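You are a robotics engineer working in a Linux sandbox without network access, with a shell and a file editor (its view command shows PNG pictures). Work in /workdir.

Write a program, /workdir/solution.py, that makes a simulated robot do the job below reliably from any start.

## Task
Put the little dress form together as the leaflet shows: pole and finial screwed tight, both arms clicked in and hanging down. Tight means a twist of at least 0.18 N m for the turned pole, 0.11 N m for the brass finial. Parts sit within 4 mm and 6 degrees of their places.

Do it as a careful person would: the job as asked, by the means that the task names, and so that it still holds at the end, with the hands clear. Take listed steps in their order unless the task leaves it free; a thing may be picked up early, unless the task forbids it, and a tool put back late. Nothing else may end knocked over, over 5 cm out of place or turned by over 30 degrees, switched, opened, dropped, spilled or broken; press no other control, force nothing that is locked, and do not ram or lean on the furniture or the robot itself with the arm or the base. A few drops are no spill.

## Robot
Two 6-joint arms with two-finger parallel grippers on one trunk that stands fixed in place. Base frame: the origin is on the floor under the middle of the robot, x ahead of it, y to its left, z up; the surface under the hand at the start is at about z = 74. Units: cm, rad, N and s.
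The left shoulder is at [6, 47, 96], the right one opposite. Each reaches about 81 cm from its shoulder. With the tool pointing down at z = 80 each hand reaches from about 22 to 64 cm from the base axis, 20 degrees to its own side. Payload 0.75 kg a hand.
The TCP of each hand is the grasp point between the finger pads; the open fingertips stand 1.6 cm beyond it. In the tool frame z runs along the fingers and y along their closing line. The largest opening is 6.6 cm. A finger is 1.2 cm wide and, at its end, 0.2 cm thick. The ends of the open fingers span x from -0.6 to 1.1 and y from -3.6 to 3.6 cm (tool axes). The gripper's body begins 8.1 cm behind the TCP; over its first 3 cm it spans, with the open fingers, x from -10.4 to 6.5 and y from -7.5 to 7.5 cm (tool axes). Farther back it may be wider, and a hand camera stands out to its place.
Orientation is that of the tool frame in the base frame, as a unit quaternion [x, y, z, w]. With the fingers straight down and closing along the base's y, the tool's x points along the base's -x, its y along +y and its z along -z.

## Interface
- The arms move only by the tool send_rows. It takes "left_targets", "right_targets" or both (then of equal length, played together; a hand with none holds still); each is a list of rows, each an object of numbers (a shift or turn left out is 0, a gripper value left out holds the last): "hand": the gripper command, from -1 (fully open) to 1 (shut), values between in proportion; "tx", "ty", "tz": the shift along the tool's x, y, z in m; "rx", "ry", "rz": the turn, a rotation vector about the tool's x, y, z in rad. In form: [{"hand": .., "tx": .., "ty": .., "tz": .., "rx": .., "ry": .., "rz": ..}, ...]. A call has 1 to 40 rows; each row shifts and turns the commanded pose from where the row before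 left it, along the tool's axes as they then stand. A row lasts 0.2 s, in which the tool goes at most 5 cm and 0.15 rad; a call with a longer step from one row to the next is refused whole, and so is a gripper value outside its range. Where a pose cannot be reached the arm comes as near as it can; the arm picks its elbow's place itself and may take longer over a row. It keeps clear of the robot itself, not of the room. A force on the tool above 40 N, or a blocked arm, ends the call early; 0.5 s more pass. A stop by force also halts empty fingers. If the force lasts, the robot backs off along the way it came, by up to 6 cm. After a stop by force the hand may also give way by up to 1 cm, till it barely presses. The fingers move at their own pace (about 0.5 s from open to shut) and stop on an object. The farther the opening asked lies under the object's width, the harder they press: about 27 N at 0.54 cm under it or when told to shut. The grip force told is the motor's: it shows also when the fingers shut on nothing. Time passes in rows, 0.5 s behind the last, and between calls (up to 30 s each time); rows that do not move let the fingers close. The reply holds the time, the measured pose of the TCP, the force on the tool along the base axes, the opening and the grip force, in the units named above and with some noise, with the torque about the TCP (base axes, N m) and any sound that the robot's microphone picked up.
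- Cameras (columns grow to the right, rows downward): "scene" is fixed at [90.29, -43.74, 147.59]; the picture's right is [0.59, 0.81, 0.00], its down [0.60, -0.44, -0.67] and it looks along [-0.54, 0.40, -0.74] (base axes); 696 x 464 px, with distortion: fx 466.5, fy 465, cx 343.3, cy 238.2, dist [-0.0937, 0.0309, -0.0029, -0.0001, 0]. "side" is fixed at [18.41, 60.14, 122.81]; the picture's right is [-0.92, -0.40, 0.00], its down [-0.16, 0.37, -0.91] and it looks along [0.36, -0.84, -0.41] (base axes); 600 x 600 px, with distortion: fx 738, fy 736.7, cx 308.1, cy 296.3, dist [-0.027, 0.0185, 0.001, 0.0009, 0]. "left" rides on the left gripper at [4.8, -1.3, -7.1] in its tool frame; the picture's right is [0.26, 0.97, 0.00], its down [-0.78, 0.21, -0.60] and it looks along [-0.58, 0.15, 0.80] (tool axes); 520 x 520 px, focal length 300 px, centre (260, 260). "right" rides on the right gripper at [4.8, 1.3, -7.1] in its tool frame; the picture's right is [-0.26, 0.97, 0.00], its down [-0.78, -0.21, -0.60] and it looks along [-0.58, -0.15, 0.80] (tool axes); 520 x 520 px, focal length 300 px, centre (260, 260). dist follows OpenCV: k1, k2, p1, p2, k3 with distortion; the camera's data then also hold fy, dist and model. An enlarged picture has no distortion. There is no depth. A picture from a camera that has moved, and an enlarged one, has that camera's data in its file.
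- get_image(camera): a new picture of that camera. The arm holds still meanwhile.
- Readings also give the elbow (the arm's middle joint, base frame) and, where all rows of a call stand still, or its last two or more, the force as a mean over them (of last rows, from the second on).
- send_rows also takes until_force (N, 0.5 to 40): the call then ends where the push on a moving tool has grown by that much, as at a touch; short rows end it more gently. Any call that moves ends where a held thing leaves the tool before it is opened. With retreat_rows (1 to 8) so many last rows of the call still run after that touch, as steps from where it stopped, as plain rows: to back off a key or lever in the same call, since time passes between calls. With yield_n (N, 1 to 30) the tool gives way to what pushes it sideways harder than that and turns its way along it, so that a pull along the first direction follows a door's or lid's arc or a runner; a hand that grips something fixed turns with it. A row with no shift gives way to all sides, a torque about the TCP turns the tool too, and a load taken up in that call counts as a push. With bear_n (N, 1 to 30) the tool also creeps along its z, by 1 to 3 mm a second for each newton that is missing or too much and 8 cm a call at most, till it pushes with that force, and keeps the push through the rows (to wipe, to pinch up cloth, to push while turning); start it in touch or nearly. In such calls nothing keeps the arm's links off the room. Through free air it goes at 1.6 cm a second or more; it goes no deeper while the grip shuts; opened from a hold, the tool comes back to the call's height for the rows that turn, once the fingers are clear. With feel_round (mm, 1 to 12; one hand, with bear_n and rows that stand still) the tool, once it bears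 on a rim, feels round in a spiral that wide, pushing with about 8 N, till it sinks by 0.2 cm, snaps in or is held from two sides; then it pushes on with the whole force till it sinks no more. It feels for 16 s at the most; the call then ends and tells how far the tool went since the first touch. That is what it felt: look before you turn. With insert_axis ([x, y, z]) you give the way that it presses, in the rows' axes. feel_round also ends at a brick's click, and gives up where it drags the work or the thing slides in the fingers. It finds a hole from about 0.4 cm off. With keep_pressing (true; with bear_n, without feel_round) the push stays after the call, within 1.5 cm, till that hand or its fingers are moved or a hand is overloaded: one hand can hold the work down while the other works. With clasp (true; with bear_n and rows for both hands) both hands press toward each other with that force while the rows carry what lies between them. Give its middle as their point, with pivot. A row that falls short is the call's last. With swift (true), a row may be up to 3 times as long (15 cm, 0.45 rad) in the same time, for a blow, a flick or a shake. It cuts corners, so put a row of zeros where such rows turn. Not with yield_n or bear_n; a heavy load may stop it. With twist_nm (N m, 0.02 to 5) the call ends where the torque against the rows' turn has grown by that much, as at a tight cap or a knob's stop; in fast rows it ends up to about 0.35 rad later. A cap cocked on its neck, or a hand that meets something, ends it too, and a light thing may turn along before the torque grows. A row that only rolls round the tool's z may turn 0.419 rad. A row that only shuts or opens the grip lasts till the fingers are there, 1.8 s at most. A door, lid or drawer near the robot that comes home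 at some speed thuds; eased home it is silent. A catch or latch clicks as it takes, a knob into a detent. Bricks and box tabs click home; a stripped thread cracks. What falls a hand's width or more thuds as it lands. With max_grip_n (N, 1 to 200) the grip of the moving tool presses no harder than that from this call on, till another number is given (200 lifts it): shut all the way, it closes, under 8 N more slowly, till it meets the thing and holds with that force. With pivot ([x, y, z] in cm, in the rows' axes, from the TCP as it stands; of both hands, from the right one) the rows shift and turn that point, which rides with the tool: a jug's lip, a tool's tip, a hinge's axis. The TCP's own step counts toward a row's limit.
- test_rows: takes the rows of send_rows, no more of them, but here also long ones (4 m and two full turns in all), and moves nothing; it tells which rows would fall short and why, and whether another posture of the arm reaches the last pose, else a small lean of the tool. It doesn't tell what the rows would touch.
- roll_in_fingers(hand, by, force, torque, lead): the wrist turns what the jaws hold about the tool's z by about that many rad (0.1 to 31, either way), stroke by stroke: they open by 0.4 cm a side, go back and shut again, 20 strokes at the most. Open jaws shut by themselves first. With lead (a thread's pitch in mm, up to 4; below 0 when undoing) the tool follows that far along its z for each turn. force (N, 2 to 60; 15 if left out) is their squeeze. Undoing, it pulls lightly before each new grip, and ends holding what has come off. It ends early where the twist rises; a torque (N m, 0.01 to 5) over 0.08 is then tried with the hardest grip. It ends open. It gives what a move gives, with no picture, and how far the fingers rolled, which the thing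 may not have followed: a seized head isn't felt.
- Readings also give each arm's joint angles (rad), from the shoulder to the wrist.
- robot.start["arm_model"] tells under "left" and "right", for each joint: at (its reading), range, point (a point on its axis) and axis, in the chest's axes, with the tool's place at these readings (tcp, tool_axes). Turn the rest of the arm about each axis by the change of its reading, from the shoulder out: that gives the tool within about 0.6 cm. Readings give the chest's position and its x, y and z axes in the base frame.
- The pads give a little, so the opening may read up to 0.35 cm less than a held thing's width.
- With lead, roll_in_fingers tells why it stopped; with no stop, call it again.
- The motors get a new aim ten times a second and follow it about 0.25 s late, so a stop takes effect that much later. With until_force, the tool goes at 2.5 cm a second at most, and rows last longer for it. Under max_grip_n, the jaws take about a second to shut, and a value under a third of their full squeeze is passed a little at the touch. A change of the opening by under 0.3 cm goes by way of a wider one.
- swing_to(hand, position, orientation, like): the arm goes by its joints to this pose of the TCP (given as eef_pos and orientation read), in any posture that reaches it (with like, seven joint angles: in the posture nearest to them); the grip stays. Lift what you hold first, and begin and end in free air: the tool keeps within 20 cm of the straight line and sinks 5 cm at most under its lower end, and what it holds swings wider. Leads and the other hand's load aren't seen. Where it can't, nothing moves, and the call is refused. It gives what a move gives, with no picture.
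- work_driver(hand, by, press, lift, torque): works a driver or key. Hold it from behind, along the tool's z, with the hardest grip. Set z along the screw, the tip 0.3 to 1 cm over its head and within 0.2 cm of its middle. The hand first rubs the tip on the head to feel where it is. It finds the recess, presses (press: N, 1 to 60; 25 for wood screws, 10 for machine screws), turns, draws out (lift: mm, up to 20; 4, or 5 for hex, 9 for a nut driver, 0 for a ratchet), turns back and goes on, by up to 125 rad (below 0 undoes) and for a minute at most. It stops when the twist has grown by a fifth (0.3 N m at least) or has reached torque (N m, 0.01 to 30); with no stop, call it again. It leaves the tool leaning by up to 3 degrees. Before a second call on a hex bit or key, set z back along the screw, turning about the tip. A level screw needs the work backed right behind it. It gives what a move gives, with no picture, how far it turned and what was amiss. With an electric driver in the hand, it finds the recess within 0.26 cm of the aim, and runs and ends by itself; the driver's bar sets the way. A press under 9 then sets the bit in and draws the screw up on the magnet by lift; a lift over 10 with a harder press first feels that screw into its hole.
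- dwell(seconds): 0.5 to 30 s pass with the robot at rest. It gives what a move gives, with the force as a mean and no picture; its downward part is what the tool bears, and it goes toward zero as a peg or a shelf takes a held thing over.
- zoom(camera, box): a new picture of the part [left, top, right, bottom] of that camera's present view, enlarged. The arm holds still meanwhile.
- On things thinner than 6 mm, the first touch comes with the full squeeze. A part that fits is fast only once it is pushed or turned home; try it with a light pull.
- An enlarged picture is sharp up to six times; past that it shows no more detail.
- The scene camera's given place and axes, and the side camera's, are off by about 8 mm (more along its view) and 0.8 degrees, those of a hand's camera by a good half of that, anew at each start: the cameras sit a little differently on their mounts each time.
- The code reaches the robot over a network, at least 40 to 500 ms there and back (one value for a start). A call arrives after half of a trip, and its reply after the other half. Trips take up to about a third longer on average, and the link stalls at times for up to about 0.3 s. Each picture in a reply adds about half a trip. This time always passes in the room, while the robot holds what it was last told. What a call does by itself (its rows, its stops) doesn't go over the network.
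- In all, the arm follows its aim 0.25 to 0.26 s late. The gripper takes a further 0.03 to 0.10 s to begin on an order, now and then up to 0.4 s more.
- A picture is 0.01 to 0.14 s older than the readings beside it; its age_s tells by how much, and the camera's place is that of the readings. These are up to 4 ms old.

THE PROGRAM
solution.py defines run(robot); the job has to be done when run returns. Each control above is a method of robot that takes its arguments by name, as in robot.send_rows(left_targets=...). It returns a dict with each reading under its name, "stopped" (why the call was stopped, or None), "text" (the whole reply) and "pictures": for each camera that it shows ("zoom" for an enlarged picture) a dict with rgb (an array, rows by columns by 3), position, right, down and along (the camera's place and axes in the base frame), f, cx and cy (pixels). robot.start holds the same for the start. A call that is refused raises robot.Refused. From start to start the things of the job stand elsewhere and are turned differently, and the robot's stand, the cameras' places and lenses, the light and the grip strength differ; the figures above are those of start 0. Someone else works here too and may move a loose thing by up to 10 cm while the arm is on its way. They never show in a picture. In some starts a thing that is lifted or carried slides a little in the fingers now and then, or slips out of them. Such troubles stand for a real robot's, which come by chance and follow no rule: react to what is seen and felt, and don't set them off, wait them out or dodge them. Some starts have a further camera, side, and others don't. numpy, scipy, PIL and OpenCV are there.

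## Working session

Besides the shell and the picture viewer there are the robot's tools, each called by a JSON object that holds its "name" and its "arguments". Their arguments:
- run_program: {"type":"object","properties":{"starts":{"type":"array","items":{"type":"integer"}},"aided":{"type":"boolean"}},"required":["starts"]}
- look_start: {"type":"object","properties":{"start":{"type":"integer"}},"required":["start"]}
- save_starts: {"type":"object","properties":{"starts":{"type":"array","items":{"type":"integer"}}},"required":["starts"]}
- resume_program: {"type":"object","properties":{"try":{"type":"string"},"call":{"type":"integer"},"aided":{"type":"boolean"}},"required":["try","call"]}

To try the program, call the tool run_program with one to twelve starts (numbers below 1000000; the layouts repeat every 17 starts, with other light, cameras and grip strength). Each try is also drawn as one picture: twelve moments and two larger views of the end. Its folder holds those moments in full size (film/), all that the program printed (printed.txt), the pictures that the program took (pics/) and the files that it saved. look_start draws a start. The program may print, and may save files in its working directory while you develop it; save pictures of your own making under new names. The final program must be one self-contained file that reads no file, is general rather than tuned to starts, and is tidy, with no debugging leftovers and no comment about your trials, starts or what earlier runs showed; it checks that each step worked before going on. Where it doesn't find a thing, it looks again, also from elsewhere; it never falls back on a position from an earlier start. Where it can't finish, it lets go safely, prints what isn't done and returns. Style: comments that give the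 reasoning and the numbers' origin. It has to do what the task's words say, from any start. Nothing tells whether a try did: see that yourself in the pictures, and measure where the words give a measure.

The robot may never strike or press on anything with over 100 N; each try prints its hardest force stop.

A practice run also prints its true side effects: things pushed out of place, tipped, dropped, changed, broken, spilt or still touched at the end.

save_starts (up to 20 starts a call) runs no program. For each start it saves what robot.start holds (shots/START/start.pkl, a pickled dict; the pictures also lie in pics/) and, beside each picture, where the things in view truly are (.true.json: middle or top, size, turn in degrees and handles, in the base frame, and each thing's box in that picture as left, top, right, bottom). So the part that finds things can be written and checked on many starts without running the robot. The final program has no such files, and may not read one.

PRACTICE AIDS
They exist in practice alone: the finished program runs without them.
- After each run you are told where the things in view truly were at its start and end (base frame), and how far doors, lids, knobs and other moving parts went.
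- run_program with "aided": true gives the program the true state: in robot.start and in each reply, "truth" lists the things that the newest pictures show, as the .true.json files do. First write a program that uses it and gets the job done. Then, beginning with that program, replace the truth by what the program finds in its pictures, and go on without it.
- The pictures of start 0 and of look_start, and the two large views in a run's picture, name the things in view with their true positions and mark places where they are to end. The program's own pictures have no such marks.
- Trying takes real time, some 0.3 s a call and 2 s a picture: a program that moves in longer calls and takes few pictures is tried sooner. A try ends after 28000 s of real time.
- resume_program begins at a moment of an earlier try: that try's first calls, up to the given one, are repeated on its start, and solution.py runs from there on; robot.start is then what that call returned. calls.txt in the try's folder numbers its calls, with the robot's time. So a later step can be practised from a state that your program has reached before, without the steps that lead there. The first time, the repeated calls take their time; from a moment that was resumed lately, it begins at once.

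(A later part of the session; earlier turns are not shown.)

```bash
cd /workdir; cat src/35_search.py; sed -n 1,198p src/30_picture.py
```

```text
# ---------------------------------------------------------------------------------------------
# Searching a picture for a part that may lie anywhere on the table
# ---------------------------------------------------------------------------------------------
BENCH = np.array([[20.0, -45.0], [74.0, 45.0]])  # corners of the area that either hand reaches
# Log ratios to the table's colour (brightness, red to blue, red to green), and their scatter.
COLOURS = {"brass": ((-0.85, 1.05, 0.24), (0.6, 0.45, 0.1)), "iron": ((-1.15, -0.03, 0), (0.35, 0.09, 0.06)),
           "wood": ((-1.05, 0.42, 0.24), (0.45, 0.22, 0.12)), "linen": ((-0.3, 0.16, 0.05), (0.5, 0.09, 0.05))}


def grid(low, high, step):
    """Points on the table between two corners, as rows of an array."""
    x, y = np.meshgrid(np.arange(low[0], high[0], step), np.arange(low[1], high[1], step), indexing="ij")
    return np.c_[x.ravel(), y.ravel(), np.full(x.size, TABLE_Z)]


def pick(image, pixel, *layer):
    """The image's values at these pixels; those of its rim for pixels outside."""
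    x, y = np.moveaxis(np.rint(pixel).astype(int), -1, 0)
    return image[(np.clip(y, 0, image.shape[0] - 1), np.clip(x, 0, image.shape[1] - 1), *layer)]


class Search:
    def __init__(self, view, screens):
        self.view, self.screens = view, [(inverse(view.pose) @ pose, solids) for pose, solids in screens]
        table = grid(BENCH[0] + 10, BENCH[1] - 15, 1)
        colours = pick(view.tone, view.project(table[view.shows(table)])) if view.shows(table).sum() > 50 \
            else view.tone[::8, ::8].reshape(-1, 3)
        # The table is the brighter half of what shows there.
        light = colours.sum(1)
        red, green, blue = np.moveaxis(2 * np.log(view.tone / np.median(colours[light >= np.median(light)], 0)), -1, 0)
        self.shade = np.dstack([(red + green + blue) / 3, red - blue, red - green])
        self.likeness = {name: np.exp(-0.5 * (((self.shade - mean) / sd) ** 2).sum(2))
                         for name, (mean, sd) in COLOURS.items()}
        self.support = np.dstack(list(view.edge_maps()))
        # Print and wood grain have edges of all directions, which count for nothing.
        self.support -= 0.6 * np.sort(self.support, 2)[..., 2:3]
        gradient = np.sqrt(sum((g ** 2).sum(2) for g in view.slope))
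        plain = (self.shade[..., 0] > -0.6) & (np.abs(self.shade[..., 1] - 0.03) < 0.14) & (gradient < 0.25 + 3 * view.grain)
        self.plain = cv2.erode(cv2.medianBlur(plain.astype(np.uint8), 3), np.ones((5, 5), np.uint8)) > 0

    def refresh(self):
        """Set the view's pose by what has been learnt about its camera since."""
        view, camera = self.view, self.view.camera
        view.pose = camera.pose if view.joints is None else camera.parent.tool(view.joints) @ camera.local

    def robot_screens(self):
        return [(self.view.pose @ pose, solids) for pose, solids in self.screens]

    def colour_match(self, solids, pose, screens):
        """How well the faces that the part turns to the camera have their colours. Small pieces of
        another colour count for more than their area, for they tell which way round it lies."""
        eye, total, weight = carry(inverse(pose), self.view.eye), 0.0, 1e-9
        for solid in solids:
            if solid.colour in COLOURS:
                points = solid.skin(eye, 60 if solid is solids[0] else 30)
                points = carry(pose, points[~hidden(points, eye, [(np.eye(4), solids)])])
                scores = pick(self.likeness[solid.colour], self.view.project(points[self.view.shows(points, screens)]))
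                total, weight = total + scores.sum(), weight + len(scores)
        return total / weight

    def guesses(self, solids, rests, taken):
        """The best poses, by edges and colour, among the poses of rest shifted all over the table,
        leaving out where the `taken` convex things show. An outline serves for a tile of 18 cm."""
        view, found, body = self.view, [], solids[0]
        likeness = self.likeness[body.colour].copy()
        for corners in taken:
            if ((corners - view.eye) @ view.pose[:3, 2]).min() > 1:
                cv2.fillConvexPoly(likeness, cv2.convexHull(np.rint(view.project(corners)).astype(np.int32)), 0)
        promising = cv2.blur(likeness, (7, 7)) > 0.25 + 0.1 * (body.colour == "linen")
        for corner in grid(*BENCH, 18):
            step = np.clip(2 * np.linalg.norm(corner + [9, 9, 0] - view.eye) / view.focal, 0.2, 0.4)
            spots = grid(corner, corner + 18, max(step, 0.05 * body.reach))
            core = spots + carry(rests[0] @ body.pose, body.middle)
            spots = spots[view.shows(core) & pick(promising, view.project(core))]
            for rest in rests if len(spots) else ():
                pose, shifts = shifted(rest, spots.mean(0)), (spots - spots.mean(0))[:, None]
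                skin = carry(pose, body.skin(carry(inverse(pose), view.eye), 40))
                tint = pick(likeness, view.project(skin + shifts)).mean(1) if len(skin) else np.zeros(1)
                if tint.max() < 0.35:
                    continue
                shifts, tint = shifts[tint >= 0.35], tint[tint >= 0.35]
                edges = Edges(view, solids[:1], pose, None, 7)
                directions = direction_of(edges.pixels(view, pose)[1])
                lines = pick(self.support, view.project(carry(pose, edges.points) + shifts), directions)
                score = lines[:, edges.kind != TAPE].mean(1) + 0.4 * tint
                for _ in range(3):
                    best = score.argmax()
                    found.append((score[best], shifted(pose, shifts[best, 0])))
                    score[np.linalg.norm(shifts - shifts[best], axis=2)[:, 0] < 1.5] = 0
        return distinct(found, 5)


def distinct(scored, count):
    """The best few of these (score, pose) pairs that lie 1.5 cm or 20 degrees apart."""
    kept = []
    for _, pose in sorted(scored, key=lambda pair: -pair[0]):
        if len(kept) < count and all(np.abs(twist_between(pose, other) * [1, 1, 1, 4, 4, 4]).max() > 1.5
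                                     for other in kept):
            kept.append(pose)
    return kept
# ---------------------------------------------------------------------------------------------
# Pictures: fitting a known shape to the edges in one picture
# ---------------------------------------------------------------------------------------------
def camera_pose(picture):
    u, _, vt = np.linalg.svd(np.c_[picture["right"], picture["down"], picture["along"]])
    return frame(picture["position"], u @ vt)


class View:
    """A picture without distortion and the best present guess at its camera's pose."""

    def __init__(self, picture):
        self.rgb = np.ascontiguousarray(picture["rgb"])
        self.pose = camera_pose(picture)
        self.focal = float(picture["f"])
        self.centre = np.array([picture["cx"], picture["cy"]]) - 0.5  # pixel centres count from 0
        if picture.get("dist") is not None:
            given, wanted = (np.array([[self.focal, 0, self.centre[0]], [0, fy, self.centre[1]], [0, 0, 1]])
                             for fy in (picture["fy"], self.focal))
            self.rgb = cv2.undistort(self.rgb, given, np.array(picture["dist"], float), None, wanted)
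        self.size = np.array(self.rgb.shape[1::-1])
        # The root evens out the grain between dark and bright areas.
        self.tone = np.sqrt(cv2.GaussianBlur(self.rgb.astype(np.float32), (0, 0), 0.7) + 4)
        self.slope = [cv2.Sobel(self.tone, cv2.CV_32F, i, 1 - i, scale=1 / 8) for i in (1, 0)]
        self.grain = max(float(np.median(np.linalg.norm(self.slope[0][::4, ::4], axis=2))), 0.04)

    @property
    def eye(self):
        return self.pose[:3, 3]

    def project(self, points):
        local = (np.asarray(points, float) - self.eye) @ self.pose[:3, :3]
        return local[..., :2] / np.maximum(local[..., 2:], 1e-3) * self.focal + self.centre

    def ray(self, pixel):
        return unit(self.pose[:3, :3] @ np.r_[(pixel - self.centre) / self.focal, 1])

    def on_plane(self, pixel, z):
        ray = self.ray(pixel)
        return self.eye + ray * (z - self.eye[2]) / min(ray[2], -1e-3)

    def shows(self, points, screens=()):
        pixel = self.project(points)
        seen = ((pixel > 3) & (pixel < self.size - 4)).all(1)
        seen[seen] = ~hidden(points[seen], self.eye, screens)
        return seen

    def pixel_rates(self, points, origin):
        """How the points' pixels move with a twist about origin: shape (n, 2, 6)."""
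        R = self.pose[:3, :3]
        local = (points - self.eye) @ R
        by_shift = (R.T[:2] - (local[:, :2] / local[:, 2:])[..., None] * R[:, 2]) \
            * (self.focal / local[:, 2])[:, None, None]
        return np.concatenate([by_shift, np.cross((points - origin)[:, None], by_shift)], 2)

    def edge_maps(self, scale=1.0, window=np.s_[:, :]):
        """For each of eight directions of the normal, how clearly an edge runs near each pixel."""
        gx, gy = (g[window] for g in self.slope)
        xx, xy, yy = (gx * gx).sum(2), (gx * gy).sum(2), (gy * gy).sum(2)
        for c, s, _ in map(level, np.arange(8) * np.pi / 8):
            across = c * c * xx + 2 * c * s * xy + s * s * yy
            power = np.maximum(across - 3 * (xx + yy - across), 0)
            support = cv2.dilate((power / (power + (4 * self.grain) ** 2)).astype(np.float32), np.ones((3, 3)))
            support = cv2.resize(support, None, fx=scale, fy=scale, interpolation=cv2.INTER_AREA)
            yield cv2.GaussianBlur(support, (0, 0), 0.8)

    def edge_strength(self, pixel, normal, kind, reach, tape_px):
        """Strength of an edge (or of a dark line) in half-pixel steps along each normal."""
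        steps = np.arange(-reach, reach + 0.1, 0.5)
        tangent = normal[:, ::-1] * [-1, 1]

        def sample(image, rows=slice(None), offset=0.0):
            line = pixel[rows, None] + normal[rows, None] * (steps + offset)[:, None]
            return sum(cv2.remap(image, (line + d * tangent[rows, None]).astype(np.float32), None,
                                 cv2.INTER_LINEAR, borderMode=cv2.BORDER_REPLICATE) for d in (-1.5, 0, 1.5)) / 3

        gx, gy = sample(self.slope[0]), sample(self.slope[1])
        across, along = (((gx * d[:, :1, None] + gy * d[:, 1:, None]) ** 2).sum(2) for d in (normal, tangent))
        strength = np.sqrt(np.maximum(across - 3 * along, 0))
        tape = kind == TAPE
        if tape.any():
            one, middle, other = (sample(self.tone, tape, d).sum(2) for d in (-tape_px, 0, tape_px))
            strength[tape] = np.maximum(np.minimum(one, other) - middle, 0) / 4
        return steps, strength


class Edges:
    """The edges that a shape at `pose` would show in a view; without screens, also beyond its rim."""

    def __init__(self, view, solids, pose, screens, spacing=5):
        distance = np.linalg.norm(pose[:3, 3] - view.eye)
        self.px_per_cm = view.focal / distance
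        eye = carry(inverse(pose), view.eye)
        gap = max(spacing / self.px_per_cm, 0.08)
        found = [solid.edges(eye, gap) for solid in solids]
        points, tangent, kind = map(np.concatenate, zip(*found))
        stuffed = np.repeat([solid.colour == "linen" for solid in solids], [len(f[0]) for f in found])
        own = ~hidden(points, eye, [(np.eye(4), solids)])
        seen = own.copy()
        if screens is not None:
            seen[own] = view.shows(carry(pose, points[own]), screens)
        self.share = seen.sum() / max(own.sum(), 1)
        self.points, self.tangent, self.kind = points[seen], tangent[seen], kind[seen]
        # The shapes are good to about 0.12 mm, stuffed ones to 0.4 mm. Such an error runs on
        # along an edge for 1 and 2.5 cm, so the points there share it.
        self.blur = np.where(stuffed[seen], 0.04, 0.012) * view.focal / np.linalg.norm(self.points - eye, axis=1)
        self.shared_variance = self.blur ** 2 * np.maximum(np.where(stuffed[seen], 2.5, 1) / gap, 1)

    def pixels(self, view, pose):
        pixel = view.project(carry(pose, self.points))
        tangent = unit(view.project(carry(pose, self.points + 0.01 * self.tangent)) - pixel)
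        return pixel, tangent[:, ::-1] * [1, -1]

    def peaks(self, view, pose, reach):
        """Pixels, normals, and for each the offsets and weights of the edges found nearby."""
        pixel, normal = self.pixels(view, pose)
        steps, s = view.edge_strength(pixel, normal, self.kind, reach, max(2.0, 0.12 * self.px_per_cm))
        a, b, c = s[:, :-2], s[:, 1:-1], s[:, 2:]
        peak = (b > a) & (b >= c)
        offset = steps[1:-1] + peak * 0.25 * (a - c) / np.minimum(a - 2 * b + c, -1e-6)
        # Clear of the grain counts most; among clear edges the stronger one is preferred.
        weight = peak * b ** 4 / (b ** 4 + (2.2 * view.grain) ** 4) * (0.5 + 0.5 * b / (b + 0.5))
        return pixel, normal, offset, weight


def direction_of(normal):
    return np.rint(np.arctan2(normal[:, 1], normal[:, 0]) / np.pi * 8).astype(int) % 8


def nearest_edge(offset, weight, now, width):
    """Soft choice among the edges near each point: their mean offset and the trust in it."""
    pull = weight * np.exp(-0.5 * ((offset - now[:, None]) / width[:, None]) ** 2)
    total = pull.sum(1)
    return (pull * offset).sum(1) / (total + 1e-9), total / (total + 0.15)


def best_shift(view, pixel, normal, kind, spread):
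    """The shift in the picture, within the 2x2 covariance `spread`, that lays most edges."""
    reach = min(3.2 * np.sqrt(np.linalg.eigvalsh(spread)[-1]), 200)
    scale = min(1.0, 30 / reach)
    n = int(reach * scale) + 1
    low, high = np.floor(pixel.min(0) - reach - 4).astype(int), np.ceil(pixel.max(0) + reach + 4).astype(int)
    low, high = np.maximum(low, 0), np.minimum(high, view.size)
    direction = direction_of(normal)
    cells = np.rint((pixel - low + 0.5) * scale - 0.5).astype(int) + 2
    votes = np.zeros((2 * n + 1, 2 * n + 1))
    for d, support in enumerate(view.edge_maps(scale, np.s_[low[1]:high[1], low[0]:high[0]])):
        support = np.pad(support, n + 2)
        for x, y in cells[direction == d]:
            votes += support[y:y + 2 * n + 1, x:x + 2 * n + 1]
    shifts = np.stack(np.meshgrid(np.arange(-n, n + 1), np.arange(-n, n + 1)), -1) / scale
    unlikely = ((shifts @ np.linalg.inv(spread + np.eye(2))) * shifts).sum(-1)
    return shifts.reshape(-1, 2)[np.argmax(votes / len(kind) - 0.006 * unlikely)], 1 / scale


class Fit:
    """A shape fitted to a view, starting from a guess whose twist has covariance `prior`."""
    PIXEL_SD = 1.0  # neighbouring edge points share their errors, so each counts for little

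    def __init__(self, view, solids, guess, prior, screens):
        self.pose, self.support, self.share, self.count = guess, 0.0, 0.0, 0
        edges = Edges(view, solids, guess, screens)
        self.share = edges.share
        if len(edges.points) < 10:
            return
        stiffness = np.linalg.inv(prior + 1e-10 * np.eye(6))
        rates = view.pixel_rates(carry(guess, edges.points), guess[:3, 3])
        mean = rates.mean(0)
        spread = mean @ prior @ mean.T
        width = np.sqrt(np.einsum("nij,jk,nik->", rates, prior, rates) / len(rates))
        if width > 3:
            shift, cell = best_shift(view, *edges.pixels(view, guess), edges.kind, spread)
            gain = prior @ mean.T @ np.linalg.inv(spread + 0.25 * np.eye(2))
            self.pose = nudged(guess, gain @ shift)
            left = prior - gain @ mean @ prior
            width = max(1.5 * cell, np.sqrt(np.einsum("nij,jk,nik->", rates, left, rates) / len(rates)))
        widths = np.geomspace(np.clip(width, 1.5, 9), 0.8, 4 if width < 3 else 7)
        for step, width in enumerate(widths):
            if step in (0, 3) and np.abs(self.pose - guess).max() > 0.03:
                edges = Edges(view, solids, self.pose, screens)
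                if len(edges.points) < 10:
                    return
            wide = np.hypot(width, edges.blur)
            pixel, normal, offset, weight = edges.peaks(view, self.pose, np.ceil(2.5 * wide.max() + 1))
            rates = view.pixel_rates(carry(self.pose, edges.points), self.pose[:3, 3])
            J = np.einsum("ni,nij->nj", normal, rates)
            so_far, move = twist_between(guess, self.pose), np.zeros(6)
            for _ in range(3):
                target, trust = nearest_edge(offset, weight, J @ move, wide)
                weighted = J.T * trust / (max(width, self.PIXEL_SD) ** 2 + edges.shared_variance)
                self.information = weighted @ J
                self.evidence = weighted @ (target + J @ so_far)
                move = np.linalg.solve(self.information + stiffness, self.evidence) - so_far
            self.pose = nudged(self.pose, move)
        self.twist = so_far + move
        self.surprise = self.twist @ stiffness @ self.twist
        self.edges, self.share, self.count = edges, edges.share, len(trust)
        self.support = float(nearest_edge(offset, weight, J @ move, np.hypot(0.85, edges.blur))[1].mean() / 0.85)
```

```bash
cd /workdir; ls runs/ | tail -12; grep -n "STEP\|PRINT\|CHECKPOINT" runs/032_start11/log.txt | cut -c1-200; grep -n "STEP\|PRINT\|CHECKPOINT" runs/032_start0/log.txt | cut -c1-220
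```

```text
027_start0
028_start0
029_start0
031_start1
031_start10
031_start11
031_start15
032_start0
032_start11
032_start5
033_start11
034_start11
1:0 == STEP 0 finding the parts t 0 real 0 cpu 0
86:46 CHECKPOINT 1 46 t 159.8
87:46 == STEP 1 1, the iron foot t 159.8 real 119 cpu 28
178:121 CHECKPOINT 2 121 t 269.8
179:121 == STEP 2 2, the pin dish t 269.8 real 205 cpu 36
226:158 CHECKPOINT 3 158 t 326.3
227:158 == STEP 3 3, the pole, screwed tight t 326.3 real 252 cpu 39
356:264 CHECKPOINT 4 264 t 481.4
357:264 == STEP 4 4, the collar t 481.4 real 417 cpu 42
417:315 CHECKPOINT 5 315 t 556.4
418:315 == STEP 5 5, the torso t 556.4 real 490 cpu 47
477:362 CHECKPOINT 6 362 t 625.2
478:362 == STEP 6 6, the neck cap t 625.2 real 554 cpu 49
540:414 CHECKPOINT 7 414 t 703.0
541:414 == STEP 7 7, the finial, screwed tight t 703.0 real 639 cpu 53
727:575 CHECKPOINT 8 575 t 974.6
728:575 == STEP 8 8, the first padded arm t 974.6 real 1048 cpu 67
801:635 CHECKPOINT 9 635 t 1061.2
802:635 == STEP 9 8, the second padded arm t 1061.2 real 1174 cpu 71
830:659 PRINT Step 8, the second padded arm: swing_to was refused: it found no way there; nothing moved. ['add_arm', 'hang', 'go', 'go', 'travel', 'swing', 'call']
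862:684 == STEP 9 8, the second padded arm t 1156.7 real 1293 cpu 74
923:734 CHECKPOINT 10 734 t 1226.6
924:734 == STEP 10 drawing the hands back t 1226.6 real 1401 cpu 78
927:738 PRINT The dress form is together. ['add_arm', 'hang', 'go', 'go', 'travel', 'swing', 'call']
1:0 == STEP 0 finding the parts t 0 real 0 cpu 0
80:41 CHECKPOINT 1 41 t 134.5
81:41 == STEP 1 1, the iron foot t 134.5 real 102 cpu 22
118:70 CHECKPOINT 2 70 t 179.1
119:70 == STEP 2 2, the pin dish t 179.1 real 134 cpu 23
167:108 CHECKPOINT 3 108 t 241.5
168:108 == STEP 3 3, the pole, screwed tight t 241.5 real 185 cpu 25
280:199 CHECKPOINT 4 199 t 396.2
281:199 == STEP 4 4, the collar t 396.2 real 320 cpu 28
372:278 CHECKPOINT 5 278 t 526.0
373:278 == STEP 5 5, the torso t 526.0 real 435 cpu 36
433:329 CHECKPOINT 6 329 t 614.9
434:329 == STEP 6 6, the neck cap t 614.9 real 521 cpu 40
483:370 CHECKPOINT 7 370 t 684.5
484:370 == STEP 7 7, the finial, screwed tight t 684.5 real 588 cpu 43
490:373 PRINT Step 7, the finial, screwed tight: the brass finial is not where it was. ['work', 'f', 'screw_finial', 'put_on', 'mount', 'take', 'close_on']
506:385 == STEP 7 7, the finial, screwed tight t 719.2 real 618 cpu 46
542:418 PRINT Step 7, the finial, screwed tight: the brass finial is not seen over the linen torso. ['finish', 'work', 'f', 'screw_finial', 'put_on', 'mount', 'insert']
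553:424 PRINT Step 7, the finial, screwed tight: the left arm was stopped: stopped in row 8 (left hand): the force on the tool passed its limit at 47 N (the readings are from after the stop); the commanded pose is now th
562:428 PRINT Step 7, the finial, screwed tight: the left arm was stopped: stopped in row 8 (left hand): the force on the tool passed its limit at 46 N (the readings are from after the stop); the commanded pose is now th
571:432 PRINT Step 7, the finial, screwed tight: the left arm was stopped: stopped in row 8 (left hand): the force on the tool passed its limit at 43 N (the readings are from after the stop); the commanded pose is now th
579:436 PRINT While letting go: the left arm was stopped: stopped in row 9 (left hand): the force on the tool passed its limit at 46 N (the readings are from after the stop); the commanded pose is now the measured one. [
584:440 PRINT Not done: 7, the finial, screwed tight; 8, the first padded arm; 8, the second padded arm; drawing the hands back ['free_hand', 'put_back', 'put_down', 'go', 'go', 'travel', 'follow']
```

```bash
cd /workdir; grep -n "roll" runs/032_start11/log.txt | awk '{print $1,$3,$NF}' | tr '\n' ';' | cut -c1-3500
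```

```text
279:198 roll8 -0.06;284:203 roll14 2.64];287:205 roll14 -2.88];291:209 roll14 2.64];294:211 roll14 -2.87];300:217 roll14 2.65];303:219 roll14 -2.88];309:225 roll14 2.64];312:227 roll14 -2.89];318:233 roll14 2.63];321:235 roll14 -2.89];327:241 roll14 2.64];330:243 roll14 -2.89];337:249 roll14 2.56];339:251 roll1 0.11;340:252 roll1 0.29;341:253 roll1 0.32;342:254 roll1 0.33;343:255 roll1 0.34;344:256 roll1 0.38;345:257 roll1 0.37;346:258 roll1 0.43;638:497 roll7 -0.07;644:503 roll12 2.24];647:505 roll12 -2.49];652:510 roll12 2.23];655:512 roll12 -2.49];661:518 roll12 2.24];664:520 roll12 -2.48];670:526 roll12 2.24];673:528 roll12 -2.48];679:534 roll12 2.24];682:536 roll12 -2.49];688:542 roll12 2.23];691:544 roll12 -2.48];696:549 roll12 2.24];699:551 roll12 -2.48];705:556 roll12 2.24];707:558 roll1 0.28;708:559 roll1 0.28;709:560 roll1 0.23;710:561 roll1 0.25;711:562 roll1 0.23;712:563 roll1 0.22;713:564 roll1 0.22;714:565 roll1 0.22;739:582 roll7 -0.05;744:587 roll3 0.09;748:590 roll3 -0.05;753:595 roll1 -0.08;811:640 roll2 0.05;814:643 roll4 0.07;872:690 roll5 0.07;876:694 roll2 0.04;
```

```bash
cd /workdir; sed -n 505,545p runs/032_start0/log.txt | cut -c1-200; echo ......; sed -n 541,640p runs/032_start11/log.txt | cut -c1-170
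```

```text
385 >> find brass finial  True cpu 0.4
385 == STEP 7 7, the finial, screwed tight t 719.2 real 618 cpu 46
385 >> arrange brass finial  left cost 1.4 pitch 30 -> [ 35.  15. 106.] cpu 0.5
385 >> take brass finial left cost 1.4 pitch 30 -> [ 35.  15. 106.]
387  l follow42 28.65 -13.49 80.60 F 0 -1 1.0 q [-1.16  0.92  1.05 -0.28  0.72  0.52]
388 v388_left f776 finial 0.83/1/1.0 d[0.04 0.24 0.06]
389  l follow5 28.13 -13.05 79.95 F 2 -5 -1.8
390  l grip1 28.18 -13.03 79.95 F 1 -2 -0.7 gap 4.58 0.0
391  l follow7 28.46 -14.86 78.64 F -2 8 0.6
392 v392_left f1076 finial 0.86/0/1.0
393  l follow7 28.29 -15.75 76.31 F -2 5 1.0
394  l grip1 28.25 -15.73 76.33 F -4 10 1.5 gap 2.37 27.0
395  l follow8 28.12 -15.34 78.14 F 1 -1 -3.4
396  l follow6 28.14 -15.61 79.23 F -2 4 -2.6
397 v397_left f792 finial 0.88/0/0.9
399  l follow41 34.96 15.48 111.00 F 2 -3 0.8 q [-0.84 -0.12  1.64  0.01  1.08 -0.12]
400 v400_left f445 finial 0.86/1/0.9, torso 0.81/2/0.3 d[-0.1  -0.01 -0.09], cap 0.98/2/1.0 d[-0.01  0.09  0.02], arm 0.63/2/0.9 d[0.19 0.   0.1 ], arm 0.69/2/0.8 d[-0.1  -0.02 -0.04]
401  r follow34 28.44 7.07 108.87 F 0 -1 -1.3 q [ 1.26  0.28  1.38 -0.48  0.71  0.68]
401 >> aim right    True cpu 0.1
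402 v402_right f940 torso 0.89/1/0.1 d[ 0.09 -0.04 -0.05], cap 0.85/2/0.9, finial 0.90/0/0.6
402 >> insert left 
403  l follow5 34.75 15.08 110.57 F -0 -0 -1.8
404  l feed 35.06 15.02 109.96 F 0 -0 0.7
405 v405_right f1047 torso 0.89/1/0.1, cap 0.86/1/0.9, finial 0.92/0/0.5 d[-0.03 -0.01  0.09]
406  l feed 34.97 14.95 109.77 F 0 -1 1.0
407  l feed 34.95 14.96 109.37 F 1 -2 0.4
408  l feed 35.09 15.00 109.14 F -0 -0 0.8
409  l feed 35.13 14.96 108.95 F -0 -1 1.5
410  l feed 35.11 14.98 108.56 F 0 -2 2.3
411  l feed 35.11 14.98 108.30 F 0 -2 2.6
412  l feed 35.25 14.84 108.30 F 1 -2 6.3
413 v413_right f1238 torso 0.55/0/0.1, cap 0.47/0/0.9, finial 0.94/1/0.4
414 v414_right f902 torso 0.83/1/0.1 d[ 0.09 -0.16 -0.  ], cap 0.87/2/0.9, finial 0.93/0/0.4
415  l follow7 35.19 14.92 109.81 F -1 -1 -3.3
416  l feed 35.24 14.81 109.84 F 4 -4 -1.0
417 v417_right f788 torso 0.34/1/0.2 d[ 0.2  -0.09  0.01], cap 0.52/1/0.9 d[ 0.19 -0.18  0.  ], finial 0.95/0/0.5
418 v418_right f700 torso 0.30/2/0.3 d[ 0.2  -0.01  0.04], cap 0.49/1/0.9 d[ 0.08 -0.28  0.  ], finial 0.47/0/0.5 d[ 0.08 -0.08 -0.2 ]
418 PRINT Step 7, the finial, screwed tight: the brass finial is not seen over the linen torso. ['finish', 'work', 'f', 'screw_finial', 'put_on', 'mount', 'insert']
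418 >> recover
418 >> free_hand left
420  l relax1 35.28 14.76 109.89 F 3 -2 -1.6
......
414 == STEP 7 7, the finial, screwed tight t 703.0 real 639 cpu 53
414 >> take brass finial left cost 2.8 pitch 40 -> [44. 25. 74.]
416  l follow55 58.45 7.38 79.96 F 1 0 -1.0 q [-0.6   0.9   1.19 -0.31  0.42 -2.73]
417 v417_left f1794 finial 0.73/3/1.0 d[-0.11  0.09  0.04]
418  l follow5 58.22 7.61 79.41 F -1 1 -0.9
419  l grip1 58.27 7.59 79.46 F -0 0 -1.1 gap 4.6 0.0
420  l follow7 60.45 6.20 78.11 F -2 1 -0.2
421 v421_left f1576 finial 0.78/0/1.0
422  l follow7 60.61 5.27 76.15 F -6 4 1.6
423  l follow5 60.79 5.09 76.17 F -2 2 0.7
424  l follow5 60.75 5.13 75.98 F -1 1 0.0
425  l grip1 60.70 5.08 75.99 F 1 -2 0.5 gap 2.2 33.0
426  l follow8 60.33 5.32 77.78 F -0 0 -1.6
427  l follow6 60.82 4.97 78.86 F 6 -4 -2.9
428 v428_left f1131 finial 0.86/0/0.8
428 >> put_down brass finial left cost 2.8 pitch 40 -> [44. 25. 74.]
430  l follow50 44.61 24.68 80.31 F 0 1 -0.1 q [-0.4   1.    0.98 -0.27  1.84 -0.38]
431 v431_left f1269 finial 0.86/0/0.7
432  l feed 44.20 25.12 77.92 F -1 0 0.4
433  l feed 44.39 25.01 77.38 F -6 3 0.4
434  l feed 44.36 25.05 76.92 F -5 2 0.4
435  l feed 44.55 24.95 76.61 F -7 3 1.7
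436  l feed 44.61 24.91 76.43 F -3 2 1.1
437  l feed 44.53 24.95 76.02 F -5 2 1.1
438  l feed 44.58 24.94 75.91 F -3 2 4.2
439  l feed 44.58 24.94 75.91 F -6 3 8.0
439 >> let_go left   
440  l grip1 44.57 24.95 75.82 F 6 -2 -1.1 gap 3.38 0.1
441  l follow8 47.93 24.84 80.08 F -9 4 1.3
442 v442_left f1393 finial 0.73/0/1.0 d[ 0.04 -0.09  0.01]
442    brass finial est [44.31 24.83 75.8 ] est-true [ 0.31 -0.37  0.  ] tilt est 0.0 true 0 yaw -100.0
442 >> arrange brass finial  left cost 0.8 pitch 10 -> [ 36.  14. 105.] cpu 9.4
442 >> take brass finial left cost 0.8 pitch 10 -> [ 36.  14. 105.]
443  l follow21 43.43 25.60 81.32 F 3 0 -2.0 q [-0.51  0.42  1.88  0.01  0.71 -0.01]
444 v444_left f1642 finial 0.85/1/1.0
445  l follow5 43.33 25.34 81.58 F -1 -0 -0.5
446  l grip1 43.40 25.29 81.61 F 0 -1 0.4 gap 4.58 0.0
447  l follow8 44.19 24.94 78.39 F 0 0 -1.6
448 v448_left f1357 finial 0.87/0/1.0
449  l follow6 44.29 24.91 76.49 F -1 1 0.6
450  l follow5 44.12 24.94 76.34 F 0 -1 -0.1
451  l follow5 44.20 24.92 76.36 F 1 0 -0.6
452  l grip1 44.22 24.99 76.38 F -1 1 0.4 gap 2.36 32.6
453  l follow8 44.05 25.01 79.07 F 2 -1 -1.8
454 v454_left f1027 finial 0.91/1/0.9
455  r follow37 33.51 -39.12 110.36 F -1 -1 -0.4 q [ 0.28 -0.46  1.91  0.03  1.34 -0.02]
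456  l follow36 35.24 14.33 110.46 F 2 -3 1.0 q [-0.87  0.19  1.2   0.07  1.63 -0.37]
457 v457_left f486 finial 0.90/0/0.9, torso 0.92/9/0.8 d[-0.02 -0.03 -0.09], cap 0.94/1/0.8, arm 0.91/0/0.6, arm 0.95/1/0.6
458  r follow27 31.94 4.24 109.43 F -1 -2 0.0 q [ 1.03  0.2   1.47  0.33  0.59 -0.35]
458 >> aim right    True cpu 0.1
459 v459_right f975 torso 0.95/0/0.1, cap 0.86/1/0.9 d[ 0.03 -0.12  0.02], finial 0.94/0/0.5
459 >> insert left 
460  l follow5 35.34 14.31 110.62 F -1 0 -0.7
461  l feed 35.40 14.21 109.90 F 0 -1 1.7
462 v462_right f1040 torso 0.90/3/0.1, cap 0.86/1/0.9, finial 0.92/0/0.5
463  l feed 35.38 14.23 109.59 F -1 0 -0.1
464  l feed 35.44 14.30 109.26 F 3 -5 1.8
465  l feed 35.45 14.30 109.11 F 4 -5 1.7
466  l feed 35.51 14.25 108.80 F 4 -4 0.7
467  l feed 35.49 14.29 108.58 F 3 -4 2.0
468  l feed 35.46 14.35 108.30 F 3 -5 2.5
469  l feed 35.41 14.32 108.29 F 1 -0 -1.0
470  l feed 35.43 14.30 108.29 F 3 -4 4.8
471  l feed 35.36 14.35 108.28 F 3 -4 6.9
472 v472_right f1248 torso 0.94/0/0.1, cap 0.83/3/0.9, finial 0.91/0/0.4
472 >> standing_out brass finial  0.45 aside 0.07 cpu 0.0
473  l feed 35.32 14.35 108.26 F 3 -2 9.6
474  l feed 35.28 14.40 108.27 F 2 -2 11.7
475 v475_right f1258 torso 0.79/0/0.1, cap 0.75/20/0.9, finial 0.94/0/0.4
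475 >> standing_out brass finial  0.44 aside 0.07 cpu 0.0
476  l relax1 35.29 14.42 108.26 F 2 -3 2.1
476 >> let_go left linen torso  
477  l grip1 35.31 14.41 108.29 F 2 -2 0.5 gap 3.56 0.0
478  l follow8 34.41 15.17 113.35 F -0 -0 -1.0
478 >> confirm  brass finial  
479 v479_right f1269 torso 0.93/3/0.1, cap 0.81/13/0.9, finial 0.85/2/1.0
479 >> standing_out brass finial  0.48 aside 0.02 cpu 0.0
479    brass finial est [ 35.37  14.14 107.72] est-true [ 0.27 -0.36  0.02] tilt est 0.2 true 0 yaw -99.0
479 >> steady right
480  r follow7 34.03 6.00 107.17 F -0 1 -0.4
482  r follow10 31.81 6.85 102.82 F -1 -1 0.8 q [ 1.1   0.37  1.88  0.04 -0.65 -0.02]
483 v483_right f460 torso 0.90/4/0.4 d[-0.03  0.16 -0.03], cap 0.91/2/0.6, finial 0.84/2/0.8
484  r follow6 32.44 8.45 103.08 F -0 -1 -0.4
485  r grip1 32.45 8.46 103.15 F 0 -2 0.1 gap 4.9 0.1
486  r follow8 34.04 11.63 103.30 F -0 -1 -0.2
487 v487_right f431 torso 0.89/1/0.4, cap 0.93/0/0.6, finial 0.85/2/0.8
488  r follow6 34.72 13.20 103.36 F 0 -0 -0.9
489  r follow5 34.79 13.22 103.27 F -1 -0 0.3
490  r follow5 34.82 13.22 103.49 F 1 -2 -0.9
491  r grip1 35.04 13.15 103.81 F 0 -1 -0.2 gap 2.64 33.1
491 >> straddle left brass finial
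492  l follow10 35.40 13.97 112.23 F 2 -2 2.5 q [-0.84  0.36  0.87  0.    1.95 -0.01]
493 v493_left f772 foot 0.97/0/0.2, torso 0.70/6/0.6, cap 0.98/6/0.5 d[-0.18 -0.07  0.08], finial 0.91/3/1.0, arm 0.97/0/0.3
494  l follow5 35.34 14.19 111.56 F 3 -4 1.2
495  l follow8 35.38 14.38 108.32 F 3 -3 1.6
495 >> regrip left brass finial  
496  l grip1 35.38 14.39 108.34 F 1 -2 0.3 gap 3.36 0.1
497  l roll7 35.39 14.38 108.24 F 5 -4 2.6 Mz -0.07
498 v498_left f559 foot 0.98/0/0.2, torso 0.75/2/0.4 d[-0.12  0.13 -0.04], cap 0.95/9/0.5 d[ 0.15 -0.1   0.02], finial 0.82/0/1.0
499  l follow5 35.40 14.43 108.37 F -1 0 -1.7
```

```bash
cd /workdir; sed -n 818,834p runs/032_start11/log.txt | cut -c1-200; grep -n "swing" runs/032_start11/calls.txt | cut -c1-260 | tail -5; for s in 0 11; do grep -n "iron foot" runs/032_start$s/log.txt | head -5 | cut -c1-150; done; sed -n 150,177p runs/032_start11/log.txt | cut -c1-130
```

```text
647 v647_right f494 arm 0.94/1/1.0
648  r grip1 53.44 -10.94 80.91 F 5 3 -0.4 gap 4.18 0.2
649  r follow8 53.90 -11.00 77.84 F 5 4 -0.5
650 v650_right f426 arm 0.93/1/1.0
651  r follow7 54.28 -11.48 76.25 F -8 -6 1.3
652  r follow5 54.43 -11.34 75.83 F 6 5 3.7
653  r follow5 54.30 -11.51 75.82 F -2 -2 -0.4
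654  r grip1 54.30 -11.49 75.79 F 6 5 2.1 gap 1.78 32.8
655  r follow8 54.04 -11.69 78.01 F 8 6 -2.5
656  r follow5 54.27 -11.48 78.80 F 6 6 -1.9
657 v657_right f363 arm 0.98/0/0.5
659  r follow45 47.68 1.95 97.55 F -1 -2 -0.1 q [0.84 0.51 1.43 0.1  0.23 0.09]
659 PRINT Step 8, the second padded arm: swing_to was refused: it found no way there; nothing moved. ['add_arm', 'hang', 'go', 'go', 'travel', 'swing', 'call']
659 >> recover
659 >> free_hand right
661  r relax1 47.71 1.97 97.61 F 1 0 0.3
661 >> put_down padded arm right cost 1.0 pitch 0 -> [34. -7. 75.]
481:481 825.6 s swing_to
572:572 970.8 s swing_to
6:4 >> find iron foot   True cpu 0.1
69:40    iron foot est [ 42.8  -12.23  76.01] est-true [ 0.5  -0.13  0.01] tilt est 0.0 true 0 yaw -92.0
81:41 == STEP 1 1, the iron foot t 134.5 real 102 cpu 22
85:41 >> arrange iron foot  right cost 1.0 pitch 30 -> [35. 14. 74.] cpu 0.3
86:41 >> take iron foot right cost 1.0 pitch 30 -> [35. 14. 74.]
7:5 >> find iron foot   True cpu 0.1
75:45    iron foot est [37.53 26.04 76.01] est-true [ 0.33 -0.26  0.01] tilt est 0.0 true 0 yaw 17.0
87:46 == STEP 1 1, the iron foot t 159.8 real 119 cpu 28
148:95 >> arrange iron foot  left cost 0.0 pitch 0 -> [35. 14. 74.] cpu 0.3
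149:95 >> take iron foot left cost 0.0 pitch 0 -> [35. 14. 74.]
96  l follow20 37.59 26.05 83.15 F -0 -0 -0.7 q [-0.57  0.32  1.96 -0.01  0.89 -0.05]
97 v097_left f676 foot 0.96/1/1.0
98  l grip1 37.61 26.03 83.14 F 0 0 -0.7 gap 2.8 0.0
99  l follow8 37.71 26.18 79.81 F 1 -0 -0.7
100 v100_left f565 foot 0.97/1/0.8
101  l follow6 37.54 25.92 78.18 F -0 0 0.2
102  l follow5 37.48 25.95 77.95 F 0 -0 -0.3
103  l follow5 37.53 25.93 77.94 F 2 -3 -1.1
104  l grip1 37.52 26.04 77.96 F 1 0 -0.7 gap 0.5 32.6
105  l follow8 37.06 26.33 80.03 F 3 -3 -8.3
106  l follow6 37.51 26.01 81.04 F 1 -0 -7.5
107 v107_left f477 foot 0.99/0/0.6
107 >> put_down iron foot left cost 0.0 pitch 0 -> [35. 14. 74.]
108  l follow17 35.21 14.12 81.35 F -2 2 -6.4 q [-0.84  0.52  1.69  0.01  0.98 -0.08]
109 v109_left f502 foot 0.99/0/0.6
110  l feed 35.14 13.91 79.85 F -4 4 -5.9
111  l feed 35.23 13.81 79.43 F -2 2 -4.7
112  l feed 35.02 14.00 78.72 F 0 0 -5.2
113  l feed 34.99 14.04 78.53 F 1 -0 -4.8
114  l feed 34.95 14.08 78.21 F 1 -1 -4.3
115  l feed 34.93 14.09 77.99 F -2 3 0.1
116  l feed 34.94 14.09 77.99 F -3 3 5.2
117  l feed 34.94 14.09 77.99 F -3 5 11.0
117 >> let_go left   
118  l grip1 34.91 14.12 77.98 F -1 1 1.2 gap 1.72 0.1
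119  l follow8 35.03 14.00 83.12 F 1 -0 -0.4
120 v120_left f614 foot 0.96/0/0.9
120    iron foot est [34.88 14.11 76.  ] est-true [ 0.28 -0.29  0.  ] tilt est 0.0 true 0 yaw 3.0
```

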